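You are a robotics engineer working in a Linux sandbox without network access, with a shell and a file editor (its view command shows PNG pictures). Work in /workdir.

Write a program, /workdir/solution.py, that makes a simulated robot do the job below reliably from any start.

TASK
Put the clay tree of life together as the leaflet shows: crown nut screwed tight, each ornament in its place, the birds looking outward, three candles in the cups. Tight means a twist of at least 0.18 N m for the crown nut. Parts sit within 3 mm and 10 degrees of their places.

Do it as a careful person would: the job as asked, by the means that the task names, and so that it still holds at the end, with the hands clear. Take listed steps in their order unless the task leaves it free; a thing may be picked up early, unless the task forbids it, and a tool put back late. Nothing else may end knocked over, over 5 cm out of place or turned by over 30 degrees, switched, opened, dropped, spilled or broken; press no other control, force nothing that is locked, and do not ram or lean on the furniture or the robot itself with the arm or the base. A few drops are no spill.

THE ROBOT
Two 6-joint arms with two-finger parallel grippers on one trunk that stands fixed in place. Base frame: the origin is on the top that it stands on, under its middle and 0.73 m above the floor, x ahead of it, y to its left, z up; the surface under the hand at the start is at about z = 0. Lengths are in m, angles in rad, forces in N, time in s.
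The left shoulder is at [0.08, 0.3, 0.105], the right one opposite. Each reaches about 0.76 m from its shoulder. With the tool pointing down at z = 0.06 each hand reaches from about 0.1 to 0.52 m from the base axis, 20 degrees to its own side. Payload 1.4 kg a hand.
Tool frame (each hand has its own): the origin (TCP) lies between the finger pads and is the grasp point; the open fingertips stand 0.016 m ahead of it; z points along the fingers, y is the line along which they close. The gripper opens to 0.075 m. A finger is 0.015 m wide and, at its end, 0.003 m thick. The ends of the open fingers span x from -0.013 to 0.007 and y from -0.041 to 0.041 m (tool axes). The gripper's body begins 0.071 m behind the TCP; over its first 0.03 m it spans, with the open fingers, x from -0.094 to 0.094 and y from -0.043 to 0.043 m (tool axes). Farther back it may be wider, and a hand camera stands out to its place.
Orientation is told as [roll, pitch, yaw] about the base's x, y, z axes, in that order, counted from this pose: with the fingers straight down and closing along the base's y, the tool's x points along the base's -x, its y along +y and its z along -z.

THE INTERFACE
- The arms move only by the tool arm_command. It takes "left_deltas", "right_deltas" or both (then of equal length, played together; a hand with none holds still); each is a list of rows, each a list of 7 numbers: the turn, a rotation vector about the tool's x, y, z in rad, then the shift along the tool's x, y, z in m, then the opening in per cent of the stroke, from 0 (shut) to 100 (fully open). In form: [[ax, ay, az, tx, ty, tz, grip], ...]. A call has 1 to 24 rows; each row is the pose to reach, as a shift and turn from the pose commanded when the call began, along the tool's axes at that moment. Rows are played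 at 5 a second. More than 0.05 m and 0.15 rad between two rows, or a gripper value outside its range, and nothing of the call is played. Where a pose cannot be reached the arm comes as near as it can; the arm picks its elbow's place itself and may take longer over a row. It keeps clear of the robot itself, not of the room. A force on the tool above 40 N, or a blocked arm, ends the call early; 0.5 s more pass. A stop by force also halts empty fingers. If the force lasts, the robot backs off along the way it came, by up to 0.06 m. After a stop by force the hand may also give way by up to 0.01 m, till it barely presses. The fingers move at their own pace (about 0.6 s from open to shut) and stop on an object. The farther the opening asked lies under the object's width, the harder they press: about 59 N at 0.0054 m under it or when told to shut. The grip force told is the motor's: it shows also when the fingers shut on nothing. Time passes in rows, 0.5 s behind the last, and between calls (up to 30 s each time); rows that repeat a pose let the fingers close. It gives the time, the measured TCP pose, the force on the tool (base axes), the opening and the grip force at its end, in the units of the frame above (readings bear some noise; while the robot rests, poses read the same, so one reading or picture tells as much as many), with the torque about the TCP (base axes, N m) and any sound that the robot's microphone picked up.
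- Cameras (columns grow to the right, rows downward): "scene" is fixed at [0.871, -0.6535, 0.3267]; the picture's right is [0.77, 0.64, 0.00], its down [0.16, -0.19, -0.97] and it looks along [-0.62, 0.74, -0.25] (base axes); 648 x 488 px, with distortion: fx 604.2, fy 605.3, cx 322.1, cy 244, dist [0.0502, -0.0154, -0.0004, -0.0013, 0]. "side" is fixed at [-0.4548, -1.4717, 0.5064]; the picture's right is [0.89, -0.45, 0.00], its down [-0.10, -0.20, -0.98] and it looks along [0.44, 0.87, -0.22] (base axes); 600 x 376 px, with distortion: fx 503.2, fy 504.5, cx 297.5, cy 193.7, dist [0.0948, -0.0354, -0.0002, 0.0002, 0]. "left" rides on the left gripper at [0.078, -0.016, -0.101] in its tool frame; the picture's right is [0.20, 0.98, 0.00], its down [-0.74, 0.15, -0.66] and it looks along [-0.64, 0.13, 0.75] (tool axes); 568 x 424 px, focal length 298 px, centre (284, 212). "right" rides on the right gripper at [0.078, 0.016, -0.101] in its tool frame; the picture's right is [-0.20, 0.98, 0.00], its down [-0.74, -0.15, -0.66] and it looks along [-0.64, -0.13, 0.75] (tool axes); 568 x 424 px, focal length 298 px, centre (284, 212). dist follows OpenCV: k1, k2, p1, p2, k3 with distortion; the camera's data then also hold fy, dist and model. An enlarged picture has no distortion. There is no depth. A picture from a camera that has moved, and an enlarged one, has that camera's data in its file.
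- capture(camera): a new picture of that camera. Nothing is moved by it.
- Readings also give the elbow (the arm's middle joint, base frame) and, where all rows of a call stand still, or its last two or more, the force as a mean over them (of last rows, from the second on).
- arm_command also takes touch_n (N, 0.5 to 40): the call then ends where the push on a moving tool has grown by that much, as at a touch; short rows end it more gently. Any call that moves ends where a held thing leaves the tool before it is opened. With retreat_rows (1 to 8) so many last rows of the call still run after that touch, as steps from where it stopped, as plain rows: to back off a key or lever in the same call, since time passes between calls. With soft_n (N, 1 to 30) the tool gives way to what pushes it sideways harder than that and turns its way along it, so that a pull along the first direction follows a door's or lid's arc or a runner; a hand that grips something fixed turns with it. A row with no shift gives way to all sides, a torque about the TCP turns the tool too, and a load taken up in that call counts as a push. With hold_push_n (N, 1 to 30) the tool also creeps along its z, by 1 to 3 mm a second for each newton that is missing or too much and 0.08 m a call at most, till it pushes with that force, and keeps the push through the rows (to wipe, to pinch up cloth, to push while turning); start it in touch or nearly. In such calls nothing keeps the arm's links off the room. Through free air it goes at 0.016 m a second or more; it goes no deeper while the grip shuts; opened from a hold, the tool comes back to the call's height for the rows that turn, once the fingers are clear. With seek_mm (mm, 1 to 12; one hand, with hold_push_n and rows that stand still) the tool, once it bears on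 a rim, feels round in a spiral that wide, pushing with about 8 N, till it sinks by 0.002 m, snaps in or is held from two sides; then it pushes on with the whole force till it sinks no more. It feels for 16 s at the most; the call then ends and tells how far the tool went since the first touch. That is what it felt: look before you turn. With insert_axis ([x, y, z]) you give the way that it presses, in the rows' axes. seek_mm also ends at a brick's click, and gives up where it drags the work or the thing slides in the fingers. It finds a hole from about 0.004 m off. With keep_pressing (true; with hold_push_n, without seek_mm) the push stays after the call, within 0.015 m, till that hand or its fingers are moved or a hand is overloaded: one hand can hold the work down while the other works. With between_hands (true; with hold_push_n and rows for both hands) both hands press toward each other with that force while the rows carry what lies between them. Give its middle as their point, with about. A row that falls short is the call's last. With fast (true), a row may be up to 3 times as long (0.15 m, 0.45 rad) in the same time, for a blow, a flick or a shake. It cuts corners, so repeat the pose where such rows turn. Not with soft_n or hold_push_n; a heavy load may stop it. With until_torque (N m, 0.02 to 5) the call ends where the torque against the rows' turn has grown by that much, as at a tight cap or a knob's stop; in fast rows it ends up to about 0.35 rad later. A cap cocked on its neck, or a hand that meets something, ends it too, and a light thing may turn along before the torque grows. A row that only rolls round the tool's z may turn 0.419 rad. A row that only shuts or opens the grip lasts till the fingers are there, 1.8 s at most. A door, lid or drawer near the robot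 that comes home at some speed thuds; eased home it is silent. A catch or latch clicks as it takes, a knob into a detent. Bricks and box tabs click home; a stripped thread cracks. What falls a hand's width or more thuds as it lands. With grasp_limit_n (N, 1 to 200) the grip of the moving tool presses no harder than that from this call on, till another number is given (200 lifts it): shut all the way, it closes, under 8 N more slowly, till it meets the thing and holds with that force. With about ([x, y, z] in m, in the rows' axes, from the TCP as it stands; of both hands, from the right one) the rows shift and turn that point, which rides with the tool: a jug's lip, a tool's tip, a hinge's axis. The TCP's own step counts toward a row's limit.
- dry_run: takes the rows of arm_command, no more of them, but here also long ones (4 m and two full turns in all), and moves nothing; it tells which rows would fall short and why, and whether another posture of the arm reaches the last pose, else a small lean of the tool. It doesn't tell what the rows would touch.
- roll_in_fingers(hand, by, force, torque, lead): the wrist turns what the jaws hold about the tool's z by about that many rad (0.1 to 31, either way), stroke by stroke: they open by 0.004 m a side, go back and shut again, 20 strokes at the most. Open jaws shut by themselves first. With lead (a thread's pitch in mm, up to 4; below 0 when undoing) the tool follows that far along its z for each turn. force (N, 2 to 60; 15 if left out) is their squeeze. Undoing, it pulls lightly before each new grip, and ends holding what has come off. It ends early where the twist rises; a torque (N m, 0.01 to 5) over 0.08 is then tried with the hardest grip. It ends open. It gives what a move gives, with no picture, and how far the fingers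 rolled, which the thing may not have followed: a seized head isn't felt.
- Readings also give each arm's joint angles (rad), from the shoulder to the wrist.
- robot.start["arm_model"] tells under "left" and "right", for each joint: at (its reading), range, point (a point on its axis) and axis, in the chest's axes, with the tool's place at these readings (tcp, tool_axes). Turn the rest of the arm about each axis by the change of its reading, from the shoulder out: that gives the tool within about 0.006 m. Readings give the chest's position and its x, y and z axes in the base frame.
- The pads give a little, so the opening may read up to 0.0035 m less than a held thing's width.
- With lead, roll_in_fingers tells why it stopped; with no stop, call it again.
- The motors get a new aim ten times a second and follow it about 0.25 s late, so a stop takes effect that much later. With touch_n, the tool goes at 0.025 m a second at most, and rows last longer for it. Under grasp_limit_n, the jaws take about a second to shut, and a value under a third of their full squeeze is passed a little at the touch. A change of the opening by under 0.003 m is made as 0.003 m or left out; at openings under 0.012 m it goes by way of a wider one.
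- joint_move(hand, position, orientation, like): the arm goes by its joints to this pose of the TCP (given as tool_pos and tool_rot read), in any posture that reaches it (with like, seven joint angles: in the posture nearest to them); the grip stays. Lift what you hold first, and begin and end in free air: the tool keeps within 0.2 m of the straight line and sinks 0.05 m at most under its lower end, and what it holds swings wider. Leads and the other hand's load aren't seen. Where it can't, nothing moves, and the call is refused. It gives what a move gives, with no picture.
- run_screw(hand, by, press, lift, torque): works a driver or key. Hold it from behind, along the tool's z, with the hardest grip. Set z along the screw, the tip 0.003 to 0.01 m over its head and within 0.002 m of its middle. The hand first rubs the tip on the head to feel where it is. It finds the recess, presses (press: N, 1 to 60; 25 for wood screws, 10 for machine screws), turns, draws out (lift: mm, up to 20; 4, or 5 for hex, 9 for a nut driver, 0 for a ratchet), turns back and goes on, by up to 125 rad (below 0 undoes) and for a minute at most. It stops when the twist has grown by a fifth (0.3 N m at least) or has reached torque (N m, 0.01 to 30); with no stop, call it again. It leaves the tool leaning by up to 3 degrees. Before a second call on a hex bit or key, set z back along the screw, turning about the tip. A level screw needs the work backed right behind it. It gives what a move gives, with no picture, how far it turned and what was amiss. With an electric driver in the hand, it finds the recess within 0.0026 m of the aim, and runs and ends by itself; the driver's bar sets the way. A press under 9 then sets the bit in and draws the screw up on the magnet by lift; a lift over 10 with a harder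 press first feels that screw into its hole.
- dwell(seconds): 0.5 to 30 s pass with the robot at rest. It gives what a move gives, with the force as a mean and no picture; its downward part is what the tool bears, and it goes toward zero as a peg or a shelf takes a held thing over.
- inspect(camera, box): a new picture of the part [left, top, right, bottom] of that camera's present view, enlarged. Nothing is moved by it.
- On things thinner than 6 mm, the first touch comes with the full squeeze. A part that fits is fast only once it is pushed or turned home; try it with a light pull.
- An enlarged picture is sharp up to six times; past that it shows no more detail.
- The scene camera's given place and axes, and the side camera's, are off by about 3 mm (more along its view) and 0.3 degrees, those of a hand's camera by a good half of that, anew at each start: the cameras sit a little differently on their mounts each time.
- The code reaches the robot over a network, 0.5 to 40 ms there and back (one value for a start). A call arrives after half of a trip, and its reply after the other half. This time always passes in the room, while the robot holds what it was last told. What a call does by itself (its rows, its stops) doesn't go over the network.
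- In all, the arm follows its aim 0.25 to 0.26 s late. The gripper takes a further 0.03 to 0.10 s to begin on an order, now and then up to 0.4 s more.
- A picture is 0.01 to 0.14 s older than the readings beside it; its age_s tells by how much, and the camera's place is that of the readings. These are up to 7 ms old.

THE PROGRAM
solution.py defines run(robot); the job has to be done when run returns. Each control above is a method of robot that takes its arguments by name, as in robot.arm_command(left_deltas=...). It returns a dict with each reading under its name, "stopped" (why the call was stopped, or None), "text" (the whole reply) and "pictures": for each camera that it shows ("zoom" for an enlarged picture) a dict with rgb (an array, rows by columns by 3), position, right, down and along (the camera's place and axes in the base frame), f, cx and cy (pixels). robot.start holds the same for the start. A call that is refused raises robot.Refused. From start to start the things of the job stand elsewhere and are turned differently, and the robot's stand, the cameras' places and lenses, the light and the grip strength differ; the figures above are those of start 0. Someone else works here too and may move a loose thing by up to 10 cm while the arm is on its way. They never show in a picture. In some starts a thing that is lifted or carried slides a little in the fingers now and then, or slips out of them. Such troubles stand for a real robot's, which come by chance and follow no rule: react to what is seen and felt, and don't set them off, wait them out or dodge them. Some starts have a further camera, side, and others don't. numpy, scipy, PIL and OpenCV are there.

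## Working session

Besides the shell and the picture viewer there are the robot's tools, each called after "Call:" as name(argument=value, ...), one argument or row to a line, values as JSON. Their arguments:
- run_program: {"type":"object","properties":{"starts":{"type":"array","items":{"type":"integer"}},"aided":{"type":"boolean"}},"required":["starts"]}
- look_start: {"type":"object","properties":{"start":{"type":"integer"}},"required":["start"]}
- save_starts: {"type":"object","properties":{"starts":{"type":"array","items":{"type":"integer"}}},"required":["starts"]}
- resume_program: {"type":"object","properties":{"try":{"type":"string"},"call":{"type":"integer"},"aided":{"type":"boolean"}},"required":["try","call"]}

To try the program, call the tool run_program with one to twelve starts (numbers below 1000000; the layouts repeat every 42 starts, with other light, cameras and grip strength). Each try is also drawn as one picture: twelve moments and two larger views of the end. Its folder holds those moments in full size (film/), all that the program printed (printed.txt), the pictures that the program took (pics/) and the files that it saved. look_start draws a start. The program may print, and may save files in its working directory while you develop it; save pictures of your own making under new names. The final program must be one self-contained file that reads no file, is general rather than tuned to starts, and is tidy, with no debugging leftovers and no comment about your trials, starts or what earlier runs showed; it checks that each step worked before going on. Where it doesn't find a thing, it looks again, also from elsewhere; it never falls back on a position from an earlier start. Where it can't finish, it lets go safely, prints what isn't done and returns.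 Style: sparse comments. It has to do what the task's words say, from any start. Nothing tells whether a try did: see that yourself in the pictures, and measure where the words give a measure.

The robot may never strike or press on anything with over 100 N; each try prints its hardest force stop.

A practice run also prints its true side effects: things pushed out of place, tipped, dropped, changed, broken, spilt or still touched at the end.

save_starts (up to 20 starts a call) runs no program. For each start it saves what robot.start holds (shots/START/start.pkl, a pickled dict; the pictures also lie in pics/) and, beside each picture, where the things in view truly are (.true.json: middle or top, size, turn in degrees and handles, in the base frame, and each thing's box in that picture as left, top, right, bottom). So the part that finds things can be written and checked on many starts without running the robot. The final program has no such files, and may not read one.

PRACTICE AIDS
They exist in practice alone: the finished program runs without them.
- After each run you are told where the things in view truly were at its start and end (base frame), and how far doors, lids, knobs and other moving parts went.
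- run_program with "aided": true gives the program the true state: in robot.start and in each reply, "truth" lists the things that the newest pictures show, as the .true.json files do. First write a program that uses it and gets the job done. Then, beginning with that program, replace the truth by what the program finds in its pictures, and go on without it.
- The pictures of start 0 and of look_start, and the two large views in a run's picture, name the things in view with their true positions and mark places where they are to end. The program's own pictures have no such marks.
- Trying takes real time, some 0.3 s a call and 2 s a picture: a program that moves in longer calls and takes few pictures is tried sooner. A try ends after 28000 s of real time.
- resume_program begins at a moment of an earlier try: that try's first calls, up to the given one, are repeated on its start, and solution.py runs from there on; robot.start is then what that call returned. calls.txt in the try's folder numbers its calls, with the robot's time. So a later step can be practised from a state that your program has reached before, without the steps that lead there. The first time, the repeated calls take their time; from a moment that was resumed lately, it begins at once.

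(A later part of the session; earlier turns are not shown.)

View /workdir/runs/026_start35/film.png

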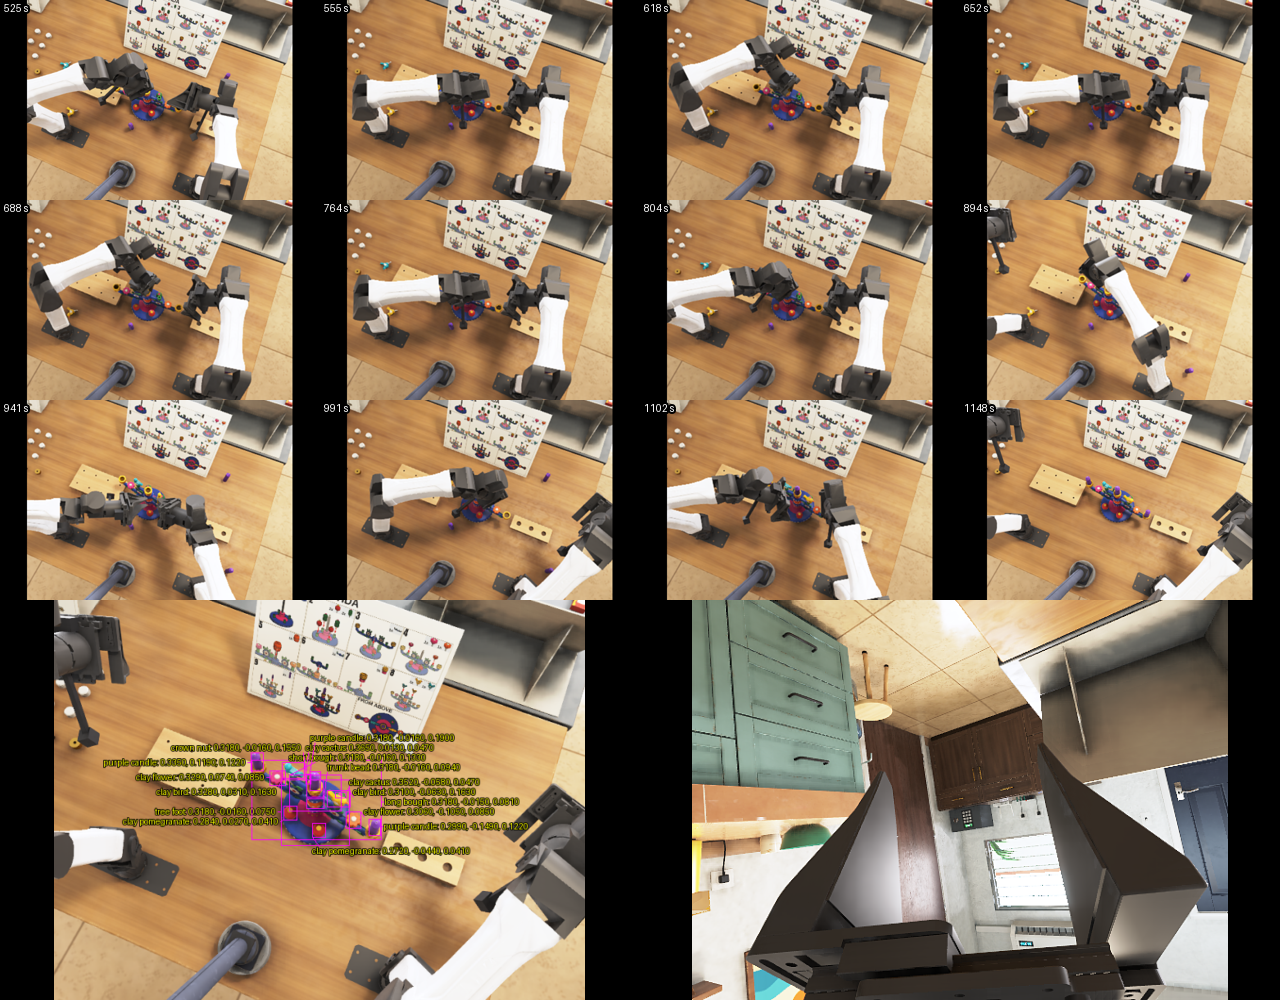

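```bash
cd /workdir; L=runs/026_start35/log.txt; grep -v "anchored\|thread_left crown\|swivel 0\|follow_crown\|spot_foot" $L | sed 's/  */ /g' | cut -c1-150 | awk '/thread left 0\./{p=1} p'
```

```text
 thread left 0.62 [call 523 t 762 real 536]
 pinch 30.0 -> 28.3 53.1
 dots 0.121 11.3 tree -87.9 [307.7 34.8]
 swivel -11 off [0.7 0.4 3.4] F [-3.1, -1.1, 5.6] T [-0.19, -0.16, 0.07] z 161.7
 dots 0.117 2.2 tree -87.8 [308.8 36.3]
 swivel -23 off [0.5 0.6 3.5] F [-2.1, 1.1, 5.5] T [-0.15, -0.04, 0.06] z 161.8
 dots 0.115 -8.4 tree -87.6 [308.6 36.3]
 swivel -34 off [0.2 0.3 3.4] F [-1.7, 1.2, 6.7] T [-0.29, 0.08, 0.08] z 161.7
 dots 0.119 17.0 tree -87.8 [307.8 36.2]
 swivel -45 off [0.4 0.4 3.5] F [-3.3, 0.8, 5.3] T [-0.14, -0.11, 0.04] z 161.8
 dots 0.121 5.6 tree -87.8 [308.3 36.5]
 swivel -57 off [0.1 0.1 3.3] F [-2.0, 1.8, 2.6] T [-0.12, -0.04, 0.05] z 161.6
 dots 0.124 -4.8 tree -88.2 [308.6 36. ]
 swivel -68 off [-0. -0.1 2.8] F [-5.2, 4.6, 7.4] T [-0.12, -0.02, 0.05] z 161.1
 dots 0.134 -16.1 tree -88.2 [308.6 35.6]
 swivel -80 off [-0.9 -1.1 2.9] F [-2.6, 3.0, 7.0] T [0.01, 0.26, 0.07] z 161.2
 dots 0.125 8.9 tree -87.9 [306.7 35.8]
 swivel -91 off [-0.2 -0.6 3.1] F [-2.8, 3.0, 4.2] T [-0.02, 0.01, 0.07] z 161.4
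 dots 0.134 -2.7 tree -87.7 [307.5 36.7]
 swivel -102 off [-0.6 -1. 2.9] F [-0.8, 3.2, 5.6] T [0.12, 0.01, 0.05] z 161.2
 dots 0.129 -12.9 tree -87.9 [307.5 36.5]
 swivel -114 off [-0.4 -1.3 3.1] F [-1.4, 1.8, 5.0] T [0.02, 0.06, 0.05] z 161.5
 dots 0.144 11.5 tree -88.2 [307.8 35.4]
 swivel -125 off [-0.5 -2. 3.1] F [-0.5, 2.1, 5.1] T [0.02, 0.09, 0.05] z 161.4
 dots 0.124 1.6 tree -88.7 [307.9 35.9]
 thread left 0.32 [call 553 t 792 real 639]
 pinch 30.0 -> 28.6 52.9
 dots 0.115 -0.7 tree -87.9 [309. 36.1]
 swivel -11 off [1.1 0.4 5.1] F [-3.9, 0.0, 8.3] T [-0.07, -0.13, 0.05] z 163.1
 dots 0.116 -10.6 tree -87.6 [309.1 36.2]
 swivel -23 off [0.8 0.5 5.2] F [-2.8, 0.2, 7.2] T [-0.06, -0.05, 0.01] z 163.2
 dots 0.117 14.5 tree -87.4 [308.8 36.3]
 swivel -34 off [0.5 0.3 5.2] F [-3.6, 1.8, 6.1] T [-0.19, -0.11, 0.09] z 163.2
 dots 0.126 3.7 tree -87.8 [308.6 36.2]
 swivel -45 off [0.5 0.1 4.9] F [-2.2, 2.4, 8.0] T [-0.09, 0.07, 0.06] z 162.9
 dots 0.13 -7.2 tree -87.7 [308.4 36.1]
 swivel -57 off [-0.1 -0.5 5.1] F [-2.1, 5.0, 5.0] T [-0.28, 0.03, 0.08] z 163.1
 dots 0.137 -18.0 tree -87.9 [308. 35.4]
 swivel -68 off [-0.2 -0.5 4.6] F [-4.7, 5.6, 8.6] T [-0.23, -0.04, 0.05] z 162.6
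 dots 0.143 6.9 tree -88.0 [308.2 35.4]
 swivel -80 off [ 0.3 -0.3 4.8] F [-3.4, 4.3, 5.3] T [0.0, -0.04, 0.02] z 162.8
 dots 0.144 -5.2 tree -87.7 [308.1 36.4]
 swivel -91 off [ 0.3 -0.7 5.1] F [-2.6, 1.8, 4.9] T [0.02, -0.01, 0.06] z 163.1
 dots 0.14 -16.3 tree -87.8 [308.1 36.8]
 swivel -102 off [ 0.1 -1.1 5. ] F [-1.6, 4.0, 6.2] T [0.23, 0.09, 0.08] z 163.1
 dots 0.134 9.9 tree -87.8 [308.1 36.4]
 swivel -114 off [-0.4 -1.8 5.1] F [-0.9, 2.1, 5.2] T [-0.05, 0.12, 0.07] z 163.1
 dots 0.16 -1.1 tree -88.3 [308. 35.3]
 swivel -125 off [-0.1 -1.7 5. ] F [-0.2, 1.9, 5.6] T [0.07, 0.13, 0.09] z 163.0
 dots 0.14 -10.9 tree -88.6 [308.5 35.7]
 thread left 0.04 [call 583 t 822 real 754]
 pinch 30.0 -> 28.6 53.4
 dots 0.12 -13.7 tree -88.1 [308.5 34.8]
 swivel -11 off [1.9 0.4 5. ] F [-3.0, -1.8, 9.4] T [-0.02, -0.08, 0.13] z 162.7
 dots 0.118 14.8 tree -88.1 [309.3 36. ]
 swivel -23 off [1.8 0.3 5. ] F [-3.2, 0.9, 7.6] T [0.02, 0.03, 0.16] z 162.8
 dots 0.125 4.4 tree -88.1 [309.1 36. ]
 swivel -34 off [1.7 0. 5.1] F [-3.1, 1.1, 7.2] T [-0.14, -0.07, 0.33] z 162.8
 dots 0.13 -5.2 tree -88.3 [308.6 35.8]
 swivel -45 off [ 2.2 -0.7 4.7] F [-1.4, 1.2, 4.6] T [-0.09, 0.09, 0.41] z 162.5
 dots 0.136 -12.4 tree -89.7 [309.1 35.3]
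 swivel -57 off [ 4.4 -2.5 4.8] F [-1.2, 0.6, 7.0] T [-0.06, 0.21, 0.46] z 162.5
 dots 0.141 -16.4 tree -95.7 [311.5 34.2]
 swivel -68 off [ 5.3 -4.9 4.7] F [0.6, -0.5, 5.1] T [0.04, 0.21, 0.55] z 162.4
 dots 0.144 17.8 tree -104.4 [312.8 31.4]
FILL teal bird [call 601 t 840 real 828]
 carry teal bird [329.1 460.7 7.2] tilt 90 left cost 3.62 w 8.6 in part 83 on table 10 -> teal bird [325.7 81.8 138.7] [call 601 t 840 real 828]
 locate teal bird 1 0.78 deg [ 0.9 0.1 -0.2] mm [-1. -1.3 0.4] d110 c604
 locate teal bird 2 0.67 deg [-0.3 0.2 0.1] mm [ 1.1 -0.3 -0.4] d111 c606
 pinch 8.6 -> 8.7 34.6
 bear 25.0 off [-0. -0.2 -1.2] tilt 0.1 F [0.3, 0.5, -0.4] w 8.7
 fit_load teal bird 1 0.63 deg [-0.6 -0.3 -1. ] mm [-0.3 -0.2 1.3] d112 c612
 insert [call 612 t 854 real 843]
 post 2 [-176. -200.6 54.8] own [-54.7 111.2 -7.1] [call 615 t 865 real 859]
 follow_host short bough 2 0.71 deg [0. 0. 0.8] mm [-0.5 -0.6 -0.2] c617
 fit_load teal bird 2 0.63 deg [-0.7 1. -0.7] mm [ 1.7 1.2 -0.8] d113 c617
 bear 18.5 off [-1.2 -0.3 -1.7] tilt 0.7 F [0.9, 0.9, 0.8] w 8.7
 fit_load teal bird 2 0.63 deg [0.3 0. 0.3] mm [-0.3 -0. -0.6] d115 c620
 bear 17.0 off [1.5 0.1 2.7] tilt 0.4 F [0.1, 0.2, -0.4] w 8.7
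 descend [call 624 t 871 real 870]
 bear 10.0 off [-0.5 0.1 -3.7] tilt 0.4 F [0.8, 0.7, 1.4] w 8.7
 fit_load teal bird 2 0.6 deg [-0.3 0.2 -0.4] mm [ 0. 0.3 -0.5] d117 c627
 bear -1.0 off [ 0. -1.3 2.1] tilt 0.7 F [-0.2, 1.6, 2.2] w 8.7
 follow_host short bough 2 0.65 deg [0. 0.1 0.7] mm [ 1. -0.5 -1.3] c632
 sits teal bird 2 0.6 deg [-0.7 0.4 0.4] mm [ 0.3 -0.3 0.3] d119 c632
STRAIGHTEN teal bird [call 632 t 876 real 884]
 stroke right w 14.0 tilt 30 by 45
 locate teal bird 1 0.56 deg [-0.8 -0.3 -1.3] mm [-0.3 -0.8 -0.7] d121 c635
 locate teal bird 2 0.51 deg [0.6 1. 0.5] mm [ 0.5 -1.2 0.9] d122 c638
 pinch 14.0 -> 13.7 15.4
 swivel 45 off [0.9 0.7 0.6] F [-1.5, -0.9, 0.9] T [0.02, 0.02, -0.02] z 175.5
 follow_host short bough 1 0.62 deg [-0. 0. 0.5] mm [ 0.4 -1.6 0.2] c644
 sits teal bird 1 0.69 deg [-1.2 0.4 -0.9] mm [ 0.5 -0.1 0.2] d123 c644
FILL yellow bird [call 644 t 896 real 914]
 carry yellow bird [144.5 322.5 7.2] tilt 90 left cost 3.1 w 8.6 in part 76 on table 20 -> yellow bird [299.8 -19. 138.7] [call 644 t 896 real 915]
 locate yellow bird 1 0.77 deg [ 0.4 -0.4 0.1] mm [-0.1 -2.5 1.6] d124 c646
 locate yellow bird 2 0.67 deg [-0.2 0.2 -0.2] mm [ 0.3 -0.1 -0.4] d125 c649
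 pinch 8.6 -> 8.7 24.6
 bear 25.0 off [ 0.2 0.1 -1. ] tilt 0.1 F [0.2, -0.1, -1.2] w 8.7
 fit_load yellow bird 1 0.82 deg [ 0.7 -0.3 -0. ] mm [-0. -0.5 -0.4] d126 c653
 insert [call 653 t 907 real 924]
 post 2 [-148.8 -157.9 36.7] own [-42. 123.1 10.4] [call 657 t 924 real 942]
 follow_host short bough 2 0.73 deg [-0. -0. 0.9] mm [-1.2 0.6 0.2] c659
 fit_load yellow bird 2 0.68 deg [-0.2 0.6 0.8] mm [-0.3 1.2 -0.7] d127 c659
 bear 18.5 off [-1.2 0.4 -0.6] tilt 0.3 F [0.1, -0.2, 0.7] w 8.7
 fit_load yellow bird 2 0.65 deg [0.3 0.2 0. ] mm [ 0.1 0.4 -0.6] d129 c662
 bear 17.0 off [-0.2 -0.6 0.3] tilt 0.0 F [-0.5, 0.0, 0.4] w 8.7
 descend [call 663 t 927 real 947]
 bear 10.0 off [-0.9 -0.9 -0.6] tilt 0.1 F [-1.0, -0.2, 1.3] w 8.7
 fit_load yellow bird 2 0.59 deg [-0.7 0.6 -0. ] mm [ 0.5 0.9 -0.6] d131 c666
 bear -1.0 off [ 0.6 -0.4 1.8] tilt 0.5 F [-1.1, 0.8, 1.9] w 8.7
 follow_host short bough 2 0.74 deg [-0.1 0. 0.9] mm [-1.1 0.9 -0.1] c671
 sits yellow bird 2 0.73 deg [-0.3 0. -0.3] mm [ 0.4 -0.2 0.4] d133 c671
STRAIGHTEN yellow bird [call 671 t 932 real 958]
 stroke right w 8.6 tilt 69 by -90
 locate yellow bird 1 0.67 deg [-1.2 -0.1 2. ] mm [-0.2 -1.8 0.6] d135 c673
 locate yellow bird 2 0.57 deg [ 1.1 0.3 -0.8] mm [ 0.7 1.1 -0.1] d136 c676
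 pinch 8.6 -> 8.7 31.8
 swivel -91 off [ -3. -41.1 -0.7] F [-2.2, -26.1, 0.5] T [0.96, -0.22, 2.88] z 179.4
 follow_host short bough 1 0.04 deg [-0. -0. -1.1] mm [-1.3 2.6 -0.2] d137 c683
 sits yellow bird 1 0.15 deg [-0. 3.6 1. ] mm [ 1.9 -0.4 0.4] d139 c683
 !! TROUBLE Trouble the yellow bird is not seen on its seat ['run', 'work', 'straighten', 'face', 'verify'] [call 683 t 953 real 1004]
RECOVER yellow bird [call 683 t 953 real 1004]
 find_foot [call 688 t 966 real 1013]
 disc 0.55 [304. 8. 0.]
 disc 0.63 [312. -8. 0.]
 check [call 693 t 972 real 1021]
 follow_host short bough 1 0.69 deg [-0. -0. -0.6] mm [-0.6 1.4 0.2] c696
 sits yellow bird 1 0.57 deg [-2.2 0.4 4.7] mm [ 0.7 0.2 -0.4] d142 c696
STRAIGHTEN yellow bird [call 696 t 981 real 1026]
 stroke left w 14.0 tilt 30 by -52
 locate yellow bird 1 0.72 deg [ 0.4 -0.4 2.7] mm [ 1.8 -0.1 0.9] d143 c699
 locate yellow bird 2 0.6 deg [0.2 0.4 0. ] mm [0.5 0.6 0.2] d144 c702
 pinch 14.0 -> 13.7 15.3
 swivel -55 off [ 1. -0.6 0.5] F [-0.2, 1.3, 1.4] T [0.0, 0.01, 0.03] z 176.3
 follow_host short bough 1 0.47 deg [-0. 0. -0.5] mm [2.7 0.4 0. ] c708
 sits yellow bird 1 0.72 deg [-0.6 -0.2 2.3] mm [0.5 0.1 0.6] d145 c708
FILL top candle [call 708 t 1000 real 1049]
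 carry candle [183.9 56.3 34. ] tilt 0 right cost 0.83 w 18.000000000000004 in part 30 on table 30 -> top candle [320.3 -4.4 156.2] [call 708 t 1000 r
 locate candle 1 0.85 deg [ 0.3 -0.3 0. ] mm [-0.4 -0.4 0.8] d146 c711
 locate candle 2 0.84 deg [ 0.4 -0.1 0. ] mm [ 0.2 1.8 -2.3] d147 c713
 pinch 18.0 -> 16.8 25.8
 bear 25.0 off [ 0.4 0.7 -0.7] tilt 0.1 F [-0.3, 0.1, -0.4] w 16.8
 fit_load candle 1 0.77 deg [-1.1 0.1 -0. ] mm [0.5 0.3 3.8] d148 c718
 insert [call 718 t 1017 real 1062]
 post 2 [-77.1 215.3 83.7] own [-86.5 -82.4 101.3] [call 720 t 1024 real 1071]
 follow_host crown nut 2 0.8 deg [ 0. -0.1 -0. ] mm [-2.5 -1.6 0.1] c722
 fit_load candle 2 0.88 deg [-0.1 0.3 0. ] mm [ 0.6 -0.3 0.3] d149 c722
 bear 19.5 off [-0.5 -2.5 -1.3] tilt 0.6 F [1.0, 1.7, 1.2] w 16.8
 fit_load candle 2 0.85 deg [-0.3 0.1 0. ] mm [ 0.5 0.3 -0.4] d151 c725
 bear 18.0 off [ 0.1 -0.6 0.4] tilt 0.1 F [0.7, 0.8, 1.2] w 16.8
 descend [call 727 t 1028 real 1077]
 bear 11.0 off [-0.1 0.2 2.7] tilt 0.2 F [-0.3, -0.5, 4.4] w 16.8
 fit_load candle 2 0.84 deg [ 0.2 -0. -0. ] mm [ 1.3 -0.7 0.5] d153 c730
 bear 6.8 off [1.3 2.7 2.2] tilt 0.5 F [-1.7, -1.4, -0.9] w 16.8
 bear 19.5 off [-0.6 0.8 0.2] tilt 0.2 F [0.8, 0.9, 0.5] w 16.8
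 fit_load candle 2 0.85 deg [-0.1 0.1 0. ] mm [ 1.8 -0.4 -0. ] d155 c734
 bear 19.5 off [ 0.4 -0.5 -0.4] tilt 0.1 F [1.0, 1.7, 0.3] w 16.8
 fit_load candle 2 0.83 deg [-0.2 -0.1 0. ] mm [0.1 0.2 0.1] d157 c737
 bear 18.0 off [-0.1 1.2 0.8] tilt 0.3 F [0.7, -0.5, -1.2] w 16.8
 descend [call 741 t 1037 real 1092]
 bear 11.0 off [-0.5 -0.2 -0.5] tilt 0.2 F [1.2, 0.5, 0.8] w 16.8
 fit_load candle 2 0.84 deg [-0. -0. 0.] mm [ 0.4 -0.2 0.1] d159 c744
 bear -1.0 off [-0.7 -0.7 0.8] tilt 0.2 F [0.3, 0.6, 4.2] w 16.8
 follow_host crown nut 2 0.81 deg [ 0. -0.2 -0. ] mm [-0.1 -0.2 -0.1] c749
 sits candle 2 0.83 deg [-0.2 0.3 0. ] mm [-0.1 -0.3 -0.2] d161 c749
FILL left candle [call 749 t 1042 real 1104]
 carry candle [ 181. -375. 34.] tilt 0 left cost 1.49 w 18.000000000000004 in part 60 on table 60 -> left candle [331.8 127.5 88.5] [call 749 t 1042 r
 locate candle 1 0.91 deg [-0.6 0.1 0. ] mm [ 1.8 0.5 -2. ] d163 c753
 locate candle 2 0.87 deg [ 0.4 -0. -0. ] mm [-1.9 -0.4 -0.7] d164 c756
 pinch 18.0 -> 17.1 25.4
 bear 25.0 off [1.4 0.9 0.1] tilt 0.4 F [0.4, -1.9, 0.5] w 17.1
 fit_load candle 1 0.76 deg [-1.2 0.1 0. ] mm [ 0.3 0.1 -1.4] d165 c760
 insert [call 760 t 1061 real 1119]
 post 2 [ -89.8 -337.5 103.6] own [-118.1 57.1 39.5] [call 762 t 1071 real 1132]
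 follow_host long bough 2 0.69 deg [-0.1 -0. -0.4] mm [0.1 2.3 0.9] c764
 fit_load candle 2 0.75 deg [1. 1.7 0. ] mm [-0.8 1.4 -0.1] d166 c764
 bear 19.5 off [-0.1 0.3 0. ] tilt 0.2 F [0.4, -0.8, 0.7] w 17.1
 fit_load candle 2 0.71 deg [-0.2 -0.2 0. ] mm [-1. -0.5 -0.4] d168 c767
 bear 18.0 off [ 1.5 -0.6 1.5] tilt 0.0 F [0.0, 0.5, 0.6] w 17.1
 descend [call 771 t 1077 real 1142]
 bear 11.0 off [-0.6 -0.3 0.7] tilt 0.1 F [0.5, -0.9, 1.1] w 17.1
 fit_load candle 2 0.73 deg [0.1 0.6 0. ] mm [ 0.2 0.5 -2.6] d170 c774
 bear -1.0 off [-0.6 -0.2 1. ] tilt 0.2 F [0.0, 0.5, 0.9] w 17.1
 follow_host long bough 2 0.7 deg [-0.1 0. 0.1] mm [-0.1 0.5 0.5] c779
 sits candle 2 0.87 deg [-0.3 -0.6 0. ] mm [-0.5 0.2 -0.1] d172 c779
FILL right candle [call 779 t 1082 real 1156]
 carry candle [ 556.6 -237.6 34. ] tilt 0 right cost 1.29 w 18.000000000000004 in part 30 on table 30 -> right candle [ 302.1 -138.6 88.5] [call 779 t
 locate candle 1 0.87 deg [-0.4 -0.1 -0. ] mm [1.5 1.8 0.6] d174 c781
 locate candle 2 0.82 deg [ 0.1 -0.1 0. ] mm [-0.3 0.1 0.3] d175 c783
 pinch 18.0 -> 17.1 20.7
 bear 25.0 off [ 0.9 0.1 -1.9] tilt 0.2 F [0.4, 0.8, -1.8] w 17.1
 fit_load candle 1 0.81 deg [-1. 0.4 -0. ] mm [ 0.6 0.4 -0. ] d176 c786
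 insert [call 786 t 1091 real 1165]
 post 2 [-151.4 240.5 93.4] own [-111.1 -38.8 108.6] [call 788 t 1096 real 1171]
 follow_host long bough 2 0.71 deg [-0.1 -0. 0.1] mm [-0.1 -0.2 0.6] c790
 fit_load candle 2 0.86 deg [0.3 0.5 0. ] mm [ 0.2 -0.2 -0.5] d177 c790
 bear 19.5 off [-0.9 -1.5 -0.7] tilt 0.4 F [1.8, 0.2, -0.5] w 17.1
 fit_load candle 2 0.85 deg [-0.2 0.1 0. ] mm [ 0.2 -0.2 0.1] d179 c793
 bear 18.0 off [-0.5 0.1 -0.3] tilt 0.1 F [0.2, -1.2, 0.3] w 17.1
 descend [call 797 t 1103 real 1180]
 bear 11.0 off [-1.1 0.1 1.1] tilt 0.2 F [0.3, 0.4, 0.3] w 17.1
 fit_load candle 2 0.88 deg [ 0.3 0.1 -0. ] mm [ 0.4 -0.3 -0.1] d181 c800
 bear -1.0 off [-1.1 0. 1.2] tilt 0.3 F [0.6, 0.0, 2.6] w 16.8
 follow_host long bough 2 0.71 deg [-0.1 -0. 0.1] mm [-0.2 -0.1 0.7] c805
 sits candle 2 0.83 deg [ 0.2 -0.1 -0. ] mm [-0.7 -0.2 -0.3] d183 c805
REVIEW foot [call 805 t 1108 real 1193]
 sits pomegranate 1 0.84 deg [ 0.3 -0.2 -0. ] mm [ 0.2 -0.4 -0.2] d185 c808
 sits pomegranate 1 0.79 deg [ 0.2 -0.1 0. ] mm [0.5 0.1 0.1] d186 c808
 sits cactus 1 0.22 deg [ 0.1 0.2 -0. ] mm [0.1 0.2 0.5] d187 c808
 sits cactus 1 0.27 deg [ 0.3 0.1 -0. ] mm [-0.1 -0.5 0.4] d188 c808
 sits long bough 1 0.79 deg [ 0. 0.4 -0. ] mm [ 0.3 0.2 -0.3] d189 c808
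 sits pink flower 1 0.78 deg [-0.1 -0.1 -0. ] mm [-0.1 -0.2 -0. ] d190 c808
 sits orange flower 1 0.85 deg [-0.7 0.9 0. ] mm [-0.2 0. 1. ] d191 c808
 sits bead 1 0.68 deg [ 0.1 -0.2 0. ] mm [ 0. -0.5 0.4] d192 c808
 sits short bough 1 0.72 deg [ 0.1 -0.3 -0.3] mm [ 0.7 -0.3 0. ] d193 c808
 sits crown nut 1 0.79 deg [ 0.1 0.1 -0. ] mm [ 0.5 -0.1 0.4] d194 c808
 sits teal bird 1 0.75 deg [-0.7 0.9 -0.3] mm [ 0.4 -0.6 0.5] d195 c808
 sits yellow bird 1 0.8 deg [ 0.5 0.5 -1.5] mm [ 0.9 -0. 0.5] d196 c808
 sits candle 1 0.68 deg [ 0.2 -0.5 0. ] mm [-0.3 -0.5 -2.7] d197 c808
 sits candle 1 0.79 deg [-0.1 0.2 -0. ] mm [-0.2 0.4 -0.3] d198 c808
 sits candle 1 0.0 deg [0. 0. 0.] mm [0. 0. 0.] d199 c808
 sits cactus 1 0.0 deg [0. 0. 0.] mm [0. 0. 0.] d200 c811
 sits cactus 1 0.21 deg [ 0.5 -0.4 0. ] mm [-0.2 -0.4 -1. ] d201 c811
 sits candle 1 0.83 deg [ 0.2 0.1 -0. ] mm [-0.3 -0.6 -0.4] d202 c811
 check [call 811 t 1124 real 1205]
 follow_host foot 1 0.77 deg [ 0. -0. -0.6] mm [-0.9 -3.1 0.3] c814
 sits cactus 1 0.71 deg [-0.4 0.2 -0. ] mm [-0.2 -0.2 0. ] d203 c814
 check [call 814 t 1133 real 1210]
 follow_host foot 1 0.74 deg [-0. -0. 0.9] mm [ 0.2 4.2 -0.2] c817
 sits cactus 1 0.77 deg [-1.3 0.2 -0. ] mm [-0.2 0.6 -0.1] d204 c817
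```

```bash
cd /workdir && wc -l src/*.py && cat src/a_geom.py src/b_shapes.py
```

```text
   184 src/a_geom.py
   162 src/b_shapes.py
   381 src/c_vision.py
   202 src/d_world.py
   204 src/e_arm.py
   115 src/f_plan.py
   365 src/g_eyes.py
   367 src/h_hands.py
   313 src/i_job.py
  2293 total
import copy
import itertools
from collections import Counter, namedtuple
from contextlib import contextmanager, suppress

import cv2
import numpy as np
from numpy.linalg import inv
from scipy.linalg import block_diag
from scipy.ndimage import distance_transform_edt
from scipy.optimize import least_squares
from scipy.sparse.csgraph import dijkstra
from scipy.spatial import ConvexHull
from scipy.spatial.distance import cdist
from scipy.spatial.transform import Rotation

MM = 1e-3
DEG = np.pi / 180
EX, EY, EZ = np.eye(3)
CORNERS = np.array(list(itertools.product((-1, 1), repeat=3)))
DOWN = np.diag([-1.0, 1.0, -1.0])
HANDS = ("left", "right")


# ---------------------------------------------------------------- geometry

def unit(v):
    v = np.asarray(v, float)
    return v / np.maximum(np.linalg.norm(v, axis=-1, keepdims=True), 1e-12)


def norm(v):
    return float(np.linalg.norm(v))


def wrap(a):
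    return (a + np.pi) % (2 * np.pi) - np.pi


def turn(v):
    return cv2.Rodrigues(np.asarray(v, float))[0]


def turn_of(R):
    return Rotation.from_matrix(R).as_rotvec()


def spin(axis, a):
    """Rotation matrices about a coordinate axis; a may be an array."""
    a = np.asarray(a, float)
    R = np.zeros(a.shape + (3, 3))
    i, j = (axis + 1) % 3, (axis + 2) % 3
    R[..., axis, axis] = 1
    R[..., i, i] = R[..., j, j] = np.cos(a)
    R[..., j, i] = np.sin(a)
    R[..., i, j] = -np.sin(a)
    return R


def pose(R=None, p=None):
    R = np.eye(3) if R is None else np.asarray(R)
    T = np.zeros(R.shape[:-2] + (4, 4))
    T[..., :3, :3] = R
    T[..., 3, 3] = 1
    if p is not None:
        T[..., :3, 3] = p
    return T


def apply(T, X):
    return np.asarray(X) @ np.swapaxes(T[..., :3, :3], -1, -2) + (T[..., None, :3, 3] if T.ndim > 2 else T[:3, 3])


def shifted(T, d):
    T = T.copy()
    T[..., :3, 3] += d
    return T


def nudged(T, x, about=None):
    """T turned by x[:3] about a point (its own origin if none), then shifted by x[3:]."""
    c = T[:3, 3] if about is None else about
    R = turn(x[:3])
    return pose(R, c - R @ c + x[3:]) @ T


def gap(A, B):
    """The nudge that takes A to B."""
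    return np.r_[turn_of(B[:3, :3] @ A[:3, :3].T), B[:3, 3] - A[:3, 3]]


def swing(a, b):
    """The least rotation that takes direction a to direction b."""
    axis = np.cross(a, b)
    if norm(axis) < 1e-9:
        axis = np.cross(a, EX if abs(a[0]) < 0.9 else EY)
    return turn(unit(axis) * np.arccos(np.clip(unit(a) @ unit(b), -1, 1)))


def angle(a, b):
    return float(np.arccos(np.clip(unit(a) @ unit(b), -1, 1)))


def heading(T):
    return np.arctan2(T[..., 1, 0], T[..., 0, 0])


def swivelled(T, a, about=None):
    """T turned about an upright axis."""
    return nudged(T, np.r_[0, 0, a, 0, 0, 0], about)


def levelled(T, middle):
    """The upright pose on the table that has T's heading and its middle over the same spot."""
    return pose(spin(2, heading(T)), apply(T, middle) * [1, 1, 0])


# ---------------------------------------------------------------- arm kinematics
# Joints are counted alike for both arms: yaw, shoulder, elbow, wrist pitch, wrist side tilt, roll.

SIDE = {"left": 1.0, "right": -1.0}
BASE = {"left": np.array([0.06, 0.3, 0.0]), "right": np.array([0.06, -0.3, 0.0])}
SHOULDER = np.array([0.02, 0.0, 0.105])
UPPER_ARM, FOREARM, WRIST_DROP = 0.264, np.array([0.245, 0.0, 0.06]), 0.074
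WRIST_TO_TCP = np.array([0.044, 0.0, 0.1663])
JOINT_LOW = np.array([-2.58, -1.536, 0.035, -1.536, -1.536, -2.059])
JOINT_HIGH = np.array([2.58, 2.059, 3.054, 1.536, 1.536, 2.059])


def joints_from_reading(hand, read):
    s = SIDE[hand]
    return np.array([-s * read[0], read[1], read[3], read[4], s * (read[5] - np.pi / 2), s * read[6]])


def joints_to_reading(hand, q):
    s = SIDE[hand]
    return [float(v) for v in (-s * q[0], q[1], 0.0, q[2], q[3], s * q[4] + np.pi / 2, s * q[5])]


def chain(hand, q):
    """Tool pose, a point on each joint's axis, and the axes; q may hold many postures."""
    q = np.asarray(q, float)
    yaw = spin(2, q[..., 0])
    shoulder = BASE[hand] + yaw @ SHOULDER
    elbow = shoulder + yaw @ spin(1, q[..., 1]) @ (UPPER_ARM * EZ)
    knuckle = elbow + yaw @ spin(1, q[..., 1] + q[..., 2] - np.pi / 2) @ FOREARM
    pitch = yaw @ spin(1, q[..., 1] + q[..., 2] + q[..., 3] - np.pi)
    wrist = knuckle - WRIST_DROP * pitch[..., 2]
    side = pitch @ spin(0, q[..., 4])
    R = side @ spin(2, q[..., 5]) @ DOWN
    points = np.stack([BASE[hand] + 0 * wrist, shoulder, elbow, knuckle, wrist, wrist], -2)
    axes = np.stack([yaw[..., 2], yaw[..., 1], yaw[..., 1], yaw[..., 1], pitch[..., 0], side[..., 2]], -2)
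    return pose(R, wrist + R @ WRIST_TO_TCP), points, axes


def forward(hand, q):
    return chain(hand, q)[0]


def jacobian(hand, q):
    T, points, axes = chain(hand, q)
    return np.vstack([axes.T, np.cross(axes, T[:3, 3] - points).T])


def inverse(hand, T):
    """Joints for tool poses, and how far (rad) they stay inside the joints' ranges; below 0 is out of reach."""
    R = T[..., :3, :3]
    w = T[..., :3, 3] - R @ WRIST_TO_TCP - BASE[hand]
    yaw = np.arctan2(w[..., 1], w[..., 0])
    M = spin(2, -yaw) @ R @ DOWN
    side = np.arcsin(np.clip(-M[..., 1, 2], -1, 1))
    pitch = np.arctan2(M[..., 0, 2], M[..., 2, 2])
    roll = np.arctan2(M[..., 1, 0], M[..., 1, 1])
    r = np.hypot(w[..., 0], w[..., 1]) + WRIST_DROP * np.sin(pitch) - SHOULDER[0]
    z = w[..., 2] + WRIST_DROP * np.cos(pitch) - SHOULDER[2]
    fore = norm(FOREARM)
    c = (r * r + z * z - UPPER_ARM ** 2 - fore ** 2) / (2 * UPPER_ARM * fore)
    bend = np.arccos(np.clip(c, -1, 1))
    shoulder = np.arctan2(r, z) - np.arctan2(fore * np.sin(bend), UPPER_ARM + fore * np.cos(bend))
    elbow = bend + np.arctan2(FOREARM[2], FOREARM[0])
    q = np.stack([yaw, shoulder, elbow, wrap(pitch + np.pi - shoulder - elbow), side, roll], -1)
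    room = np.minimum(q - JOINT_LOW, JOINT_HIGH - q).min(-1)
    room = np.minimum(room, np.where(c < 1, bend - 0.35, -c))
    return q, np.minimum(room, 5 * (np.hypot(w[..., 0], w[..., 1]) - 0.07))


# ---------------------------------------------------------------- shapes
# A shape is a list of convex pieces of one colour each. Sizes are in mm; z runs up from a part's lowest point.

BLUE, PINK, GREEN, RED, ORANGE, YELLOW, TEAL, PURPLE, WOOD, GREY, DARK, METAL = range(12)


class Piece:
    def __init__(self, colour, points):
        hull = ConvexHull(np.asarray(points, float) * MM)
        self.colour = colour
        self.points = hull.points[hull.vertices]
        self.planes = np.unique(hull.equations.round(7), axis=0)


def lathe(colour, profile, x=0.0, y=0.0, sides=32):
    a = np.arange(sides) * 2 * np.pi / sides
    return Piece(colour, [(x + r * np.cos(t), y + r * np.sin(t), z) for r, z in profile for t in a])


def slab(colour, outline, y0, y1):
    return Piece(colour, [(x, y, z) for x, z in outline for y in (y0, y1)])


def block(colour, xs, ys, zs):
    return Piece(colour, list(itertools.product(xs, ys, zs)))


def rod(colour, a, b, r, end=None, sides=16):
    """A round bar between two points of the xz plane, of radius r, or from r to end."""
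    a, b = np.array([a[0], 0, a[1]], float), np.array([b[0], 0, b[1]], float)
    t = np.arange(sides)[:, None] * 2 * np.pi / sides
    ring = np.cos(t) * EY + np.sin(t) * np.cross(EY, unit(b - a))
    return Piece(colour, np.vstack([a + r * ring, b + (r if end is None else end) * ring]))


def bevelled(colour, outline, half, bevel):
    outline = np.array(outline, float)
    inner = outline - bevel * unit(outline - outline.mean(0))
    layers = ((outline, half - bevel), (0.7 * outline + 0.3 * inner, half - 0.3 * bevel), (inner, half))
    return Piece(colour, [(x, s * y, z) for ring, y in layers for x, z in ring for s in (-1, 1)])


def lobes(colour, count, profile, width):
    """Ribs round the z axis; the profile gives their crests."""
    top = max(r for r, _ in profile)
    t = np.radians([-80, -50, -25, 0, 25, 50, 80])
    lobe = [((top - width + width * np.cos(a)) * r / top, width * np.sin(a) * r / top, z) for r, z in profile for a in t]
    lobe = np.array(lobe + [(0, 0, profile[0][1]), (0, 0, profile[-1][1])])
    return [Piece(colour, lobe @ spin(2, 2 * np.pi * k / count).T) for k in range(count)]


def disc(x, z, r, sides=12):
    return [(x + r * np.cos(a), z + r * np.sin(a)) for a in np.arange(sides) * 2 * np.pi / sides]


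def leaf(x, z, slope, length, width):
    along, across = np.array([np.cos(slope), np.sin(slope)]), np.array([-np.sin(slope), np.cos(slope)])
    rim = ((-1, 0), (-0.25, 0.95), (0.15, 0.95), (1, 0), (0.15, -0.95), (-0.25, -0.95))
    return [(x, z) + along * length * s + across * width * t for s, t in rim]


def pin():
    return lathe(METAL, [(1.7, 0), (2.4, 0.9), (2.4, 15)], sides=16)


def socket(x, y, top):
    return lathe(GREEN, [(7.35, top - 19.5), (7.35, top)], x, y)


def foot():
    return [lathe(BLUE, [(73.1, 0), (74, 13), (72.7, 15.3), (40.1, 18.3)], sides=64),
            lathe(PINK, [(40.1, 18.3), (22.9, 25.4)], sides=48), lathe(PINK, [(22.9, 25.4), (16, 43.2)]),
            lathe(PINK, [(16, 43.2), (17.1, 51)]), block(DARK, (-4.5, 4.5), (-2.8, 2.8), (51, 139)),
            lathe(METAL, [(3, 139), (3, 149)], sides=16),
            *(socket(x, y, 36.9) for x in (-36, 36) for y in (-41, 41))]


def bough(path, leaves, extras):
    half = [rod(BLUE, a, b, 6.8) for a, b in zip(path, path[1:])] + extras
    half += [slab(GREEN, leaf(x, z, -26 * DEG, 10.8, 4.8), s * 5.5, s * 7.8) for x, z in leaves for s in (-1, 1)]
    hub = [lathe(BLUE, [(14.8, 0), (17.85, 5), (17.85, 21.1), (14.8, 26)]), block(METAL, (-5.4, 5.4), (-3.6, 3.6), (25, 26.05))]
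    return hub + half + [Piece(p.colour, p.points * [-1, 1, 1] / MM) for p in half]


def long_bough():
    crest = [slab(GREEN, leaf(48 + 23.8 * np.sin(a), 31 + 23.8 * np.cos(a), np.pi / 2 - a, 7.9, 4.7), -1.8, 1.8)
             for a in np.radians([-35, 0, 35])]
    extras = [bevelled(BLUE, disc(48, 31, 18.1), 3.2, 2.5), slab(RED, disc(48, 31, 4.3), -4.2, 4.2), socket(90, 0, 33.8),
              lathe(YELLOW, [(7.5, 32.5), (15, 36.8)], 135), lathe(YELLOW, [(15.05, 36.8), (15.05, 53.3), (14.1, 54)], 135), *crest]
    path = [(10, 14.8), (45.5, 7.6), (116, 7.6), (131, 15.3), (135, 22), (135, 32.5)]
    return bough(path, [(42.2, 8.7), (66.1, 8), (115, 8)], extras)


def short_bough():
    return bough([(10, 14), (36.5, 8.8), (49.6, 10.5), (52, 16), (52, 22)], [(34.2, 9.6)], [socket(52, 0, 41.5)])


def pomegranate():
    return [pin(), lathe(RED, [(4.8, 15.3), (12.25, 18.7), (14, 21.6), (14, 31.65), (11.9, 35.1), (4, 40)]),
            lathe(YELLOW, [(3.9, 40), (5.6, 44.05)], sides=12)]


def cactus():
    return [pin(), *lobes(GREEN, 12, [(8.4, 15.2), (12.5, 19.3), (12.5, 43.5), (10.55, 47.25), (4.1, 51)], 2.5),
            lathe(PINK, [(3.45, 51), (5.05, 54.2)], sides=10)]


def flower(colour):
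    return [pin(), lathe(colour, [(7, 15.3), (7, 21)]),
            *lobes(colour, 8, [(13.1, 21), (15.3, 22.5), (15.3, 30.9), (14.2, 32)], 4.35),
            lathe(GREY, [(5.9, 32), (5.1, 34.1), (2.5, 35.4)], sides=16)]


def bird(colour):
    body = [(-8, 19.8), (7.3, 19), (11.8, 21.5), (14.25, 26.5), (15, 29.5), (11.6, 35.6), (4.2, 37.1), (-9.8, 34.9), (-11.9, 31.8)]
    wing = [(-9.3, 31.1), (1.8, 33.1), (5.7, 30.7), (7.1, 28.6), (6.4, 25.9), (2.4, 23), (-0.9, 23.3)]
    return [pin(), lathe(colour, [(7, 15), (7, 20)]), bevelled(colour, body, 7, 3),
            bevelled(colour, [(-9.8, 26.4), (-7.2, 34.1), (-19.25, 45.9), (-24.55, 39)], 4.2, 1),
            lathe(colour, [(5.5, 34.7), (6.95, 36.6), (6.95, 43.15), (5.5, 45.4), (1.5, 47.4)], 10, sides=20),
            rod(ORANGE, (16, 41), (24.1, 41), 2.85, 0.3, sides=10), slab(GREY, wing, -7.2, 7.2)]


def candle():
    return [lathe(PURPLE, [(8.5, 0), (9, 0.5), (9, 61.8), (2.8, 68)])]


def bead():
    return [lathe(ORANGE, [(14, 0), (17.5, 8), (17.5, 28), (14, 36)])]


def nut():
    return [lathe(PINK, [(12, 0), (12, 12.5)]), lathe(YELLOW, [(11, 12.5), (15, 16.8)]),
            lathe(YELLOW, [(15.05, 16.8), (15.05, 33.3), (14.1, 34)])]


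def finger(side):
    """A little oversize, in the tool's frame, with the inner face at y = 0."""
    cuts = [(17.5, -7, 7.5, 3.7), (-16, -32, 9.5, 8), (-32, -47, 11, 13.5), (-50, -90, 13.5, 24), (-62, -96, 15, 30)]
    return [Piece(DARK, [(x, side * y, z) for z, x0, x1, thick in pair for x in (x0, x1) for y in (0, thick)])
            for pair in zip(cuts, cuts[1:])]


def palm():
    return [block(DARK, (-97, 5), (-52, 52), (-85, -61))]


def leaflet():
    return [slab(GREY, [(0, 0), (205, 0), (152, 260), (148, 260)], -211, 211)]


def rack(x, y):
    return [block(WOOD, (-x, x), (-y, y), (0, 20))]


def arm_mount():
    return [block(DARK, (-37, 37), (-100, 100), (0, 8)), lathe(DARK, [(45, 0), (45, 70), (55, 80), (55, 145)], sides=12)]


def pole():
    return [lathe(DARK, [(57, 0), (57, 105)], sides=12), lathe(DARK, [(32, 105), (32, 600)], sides=12)]
```

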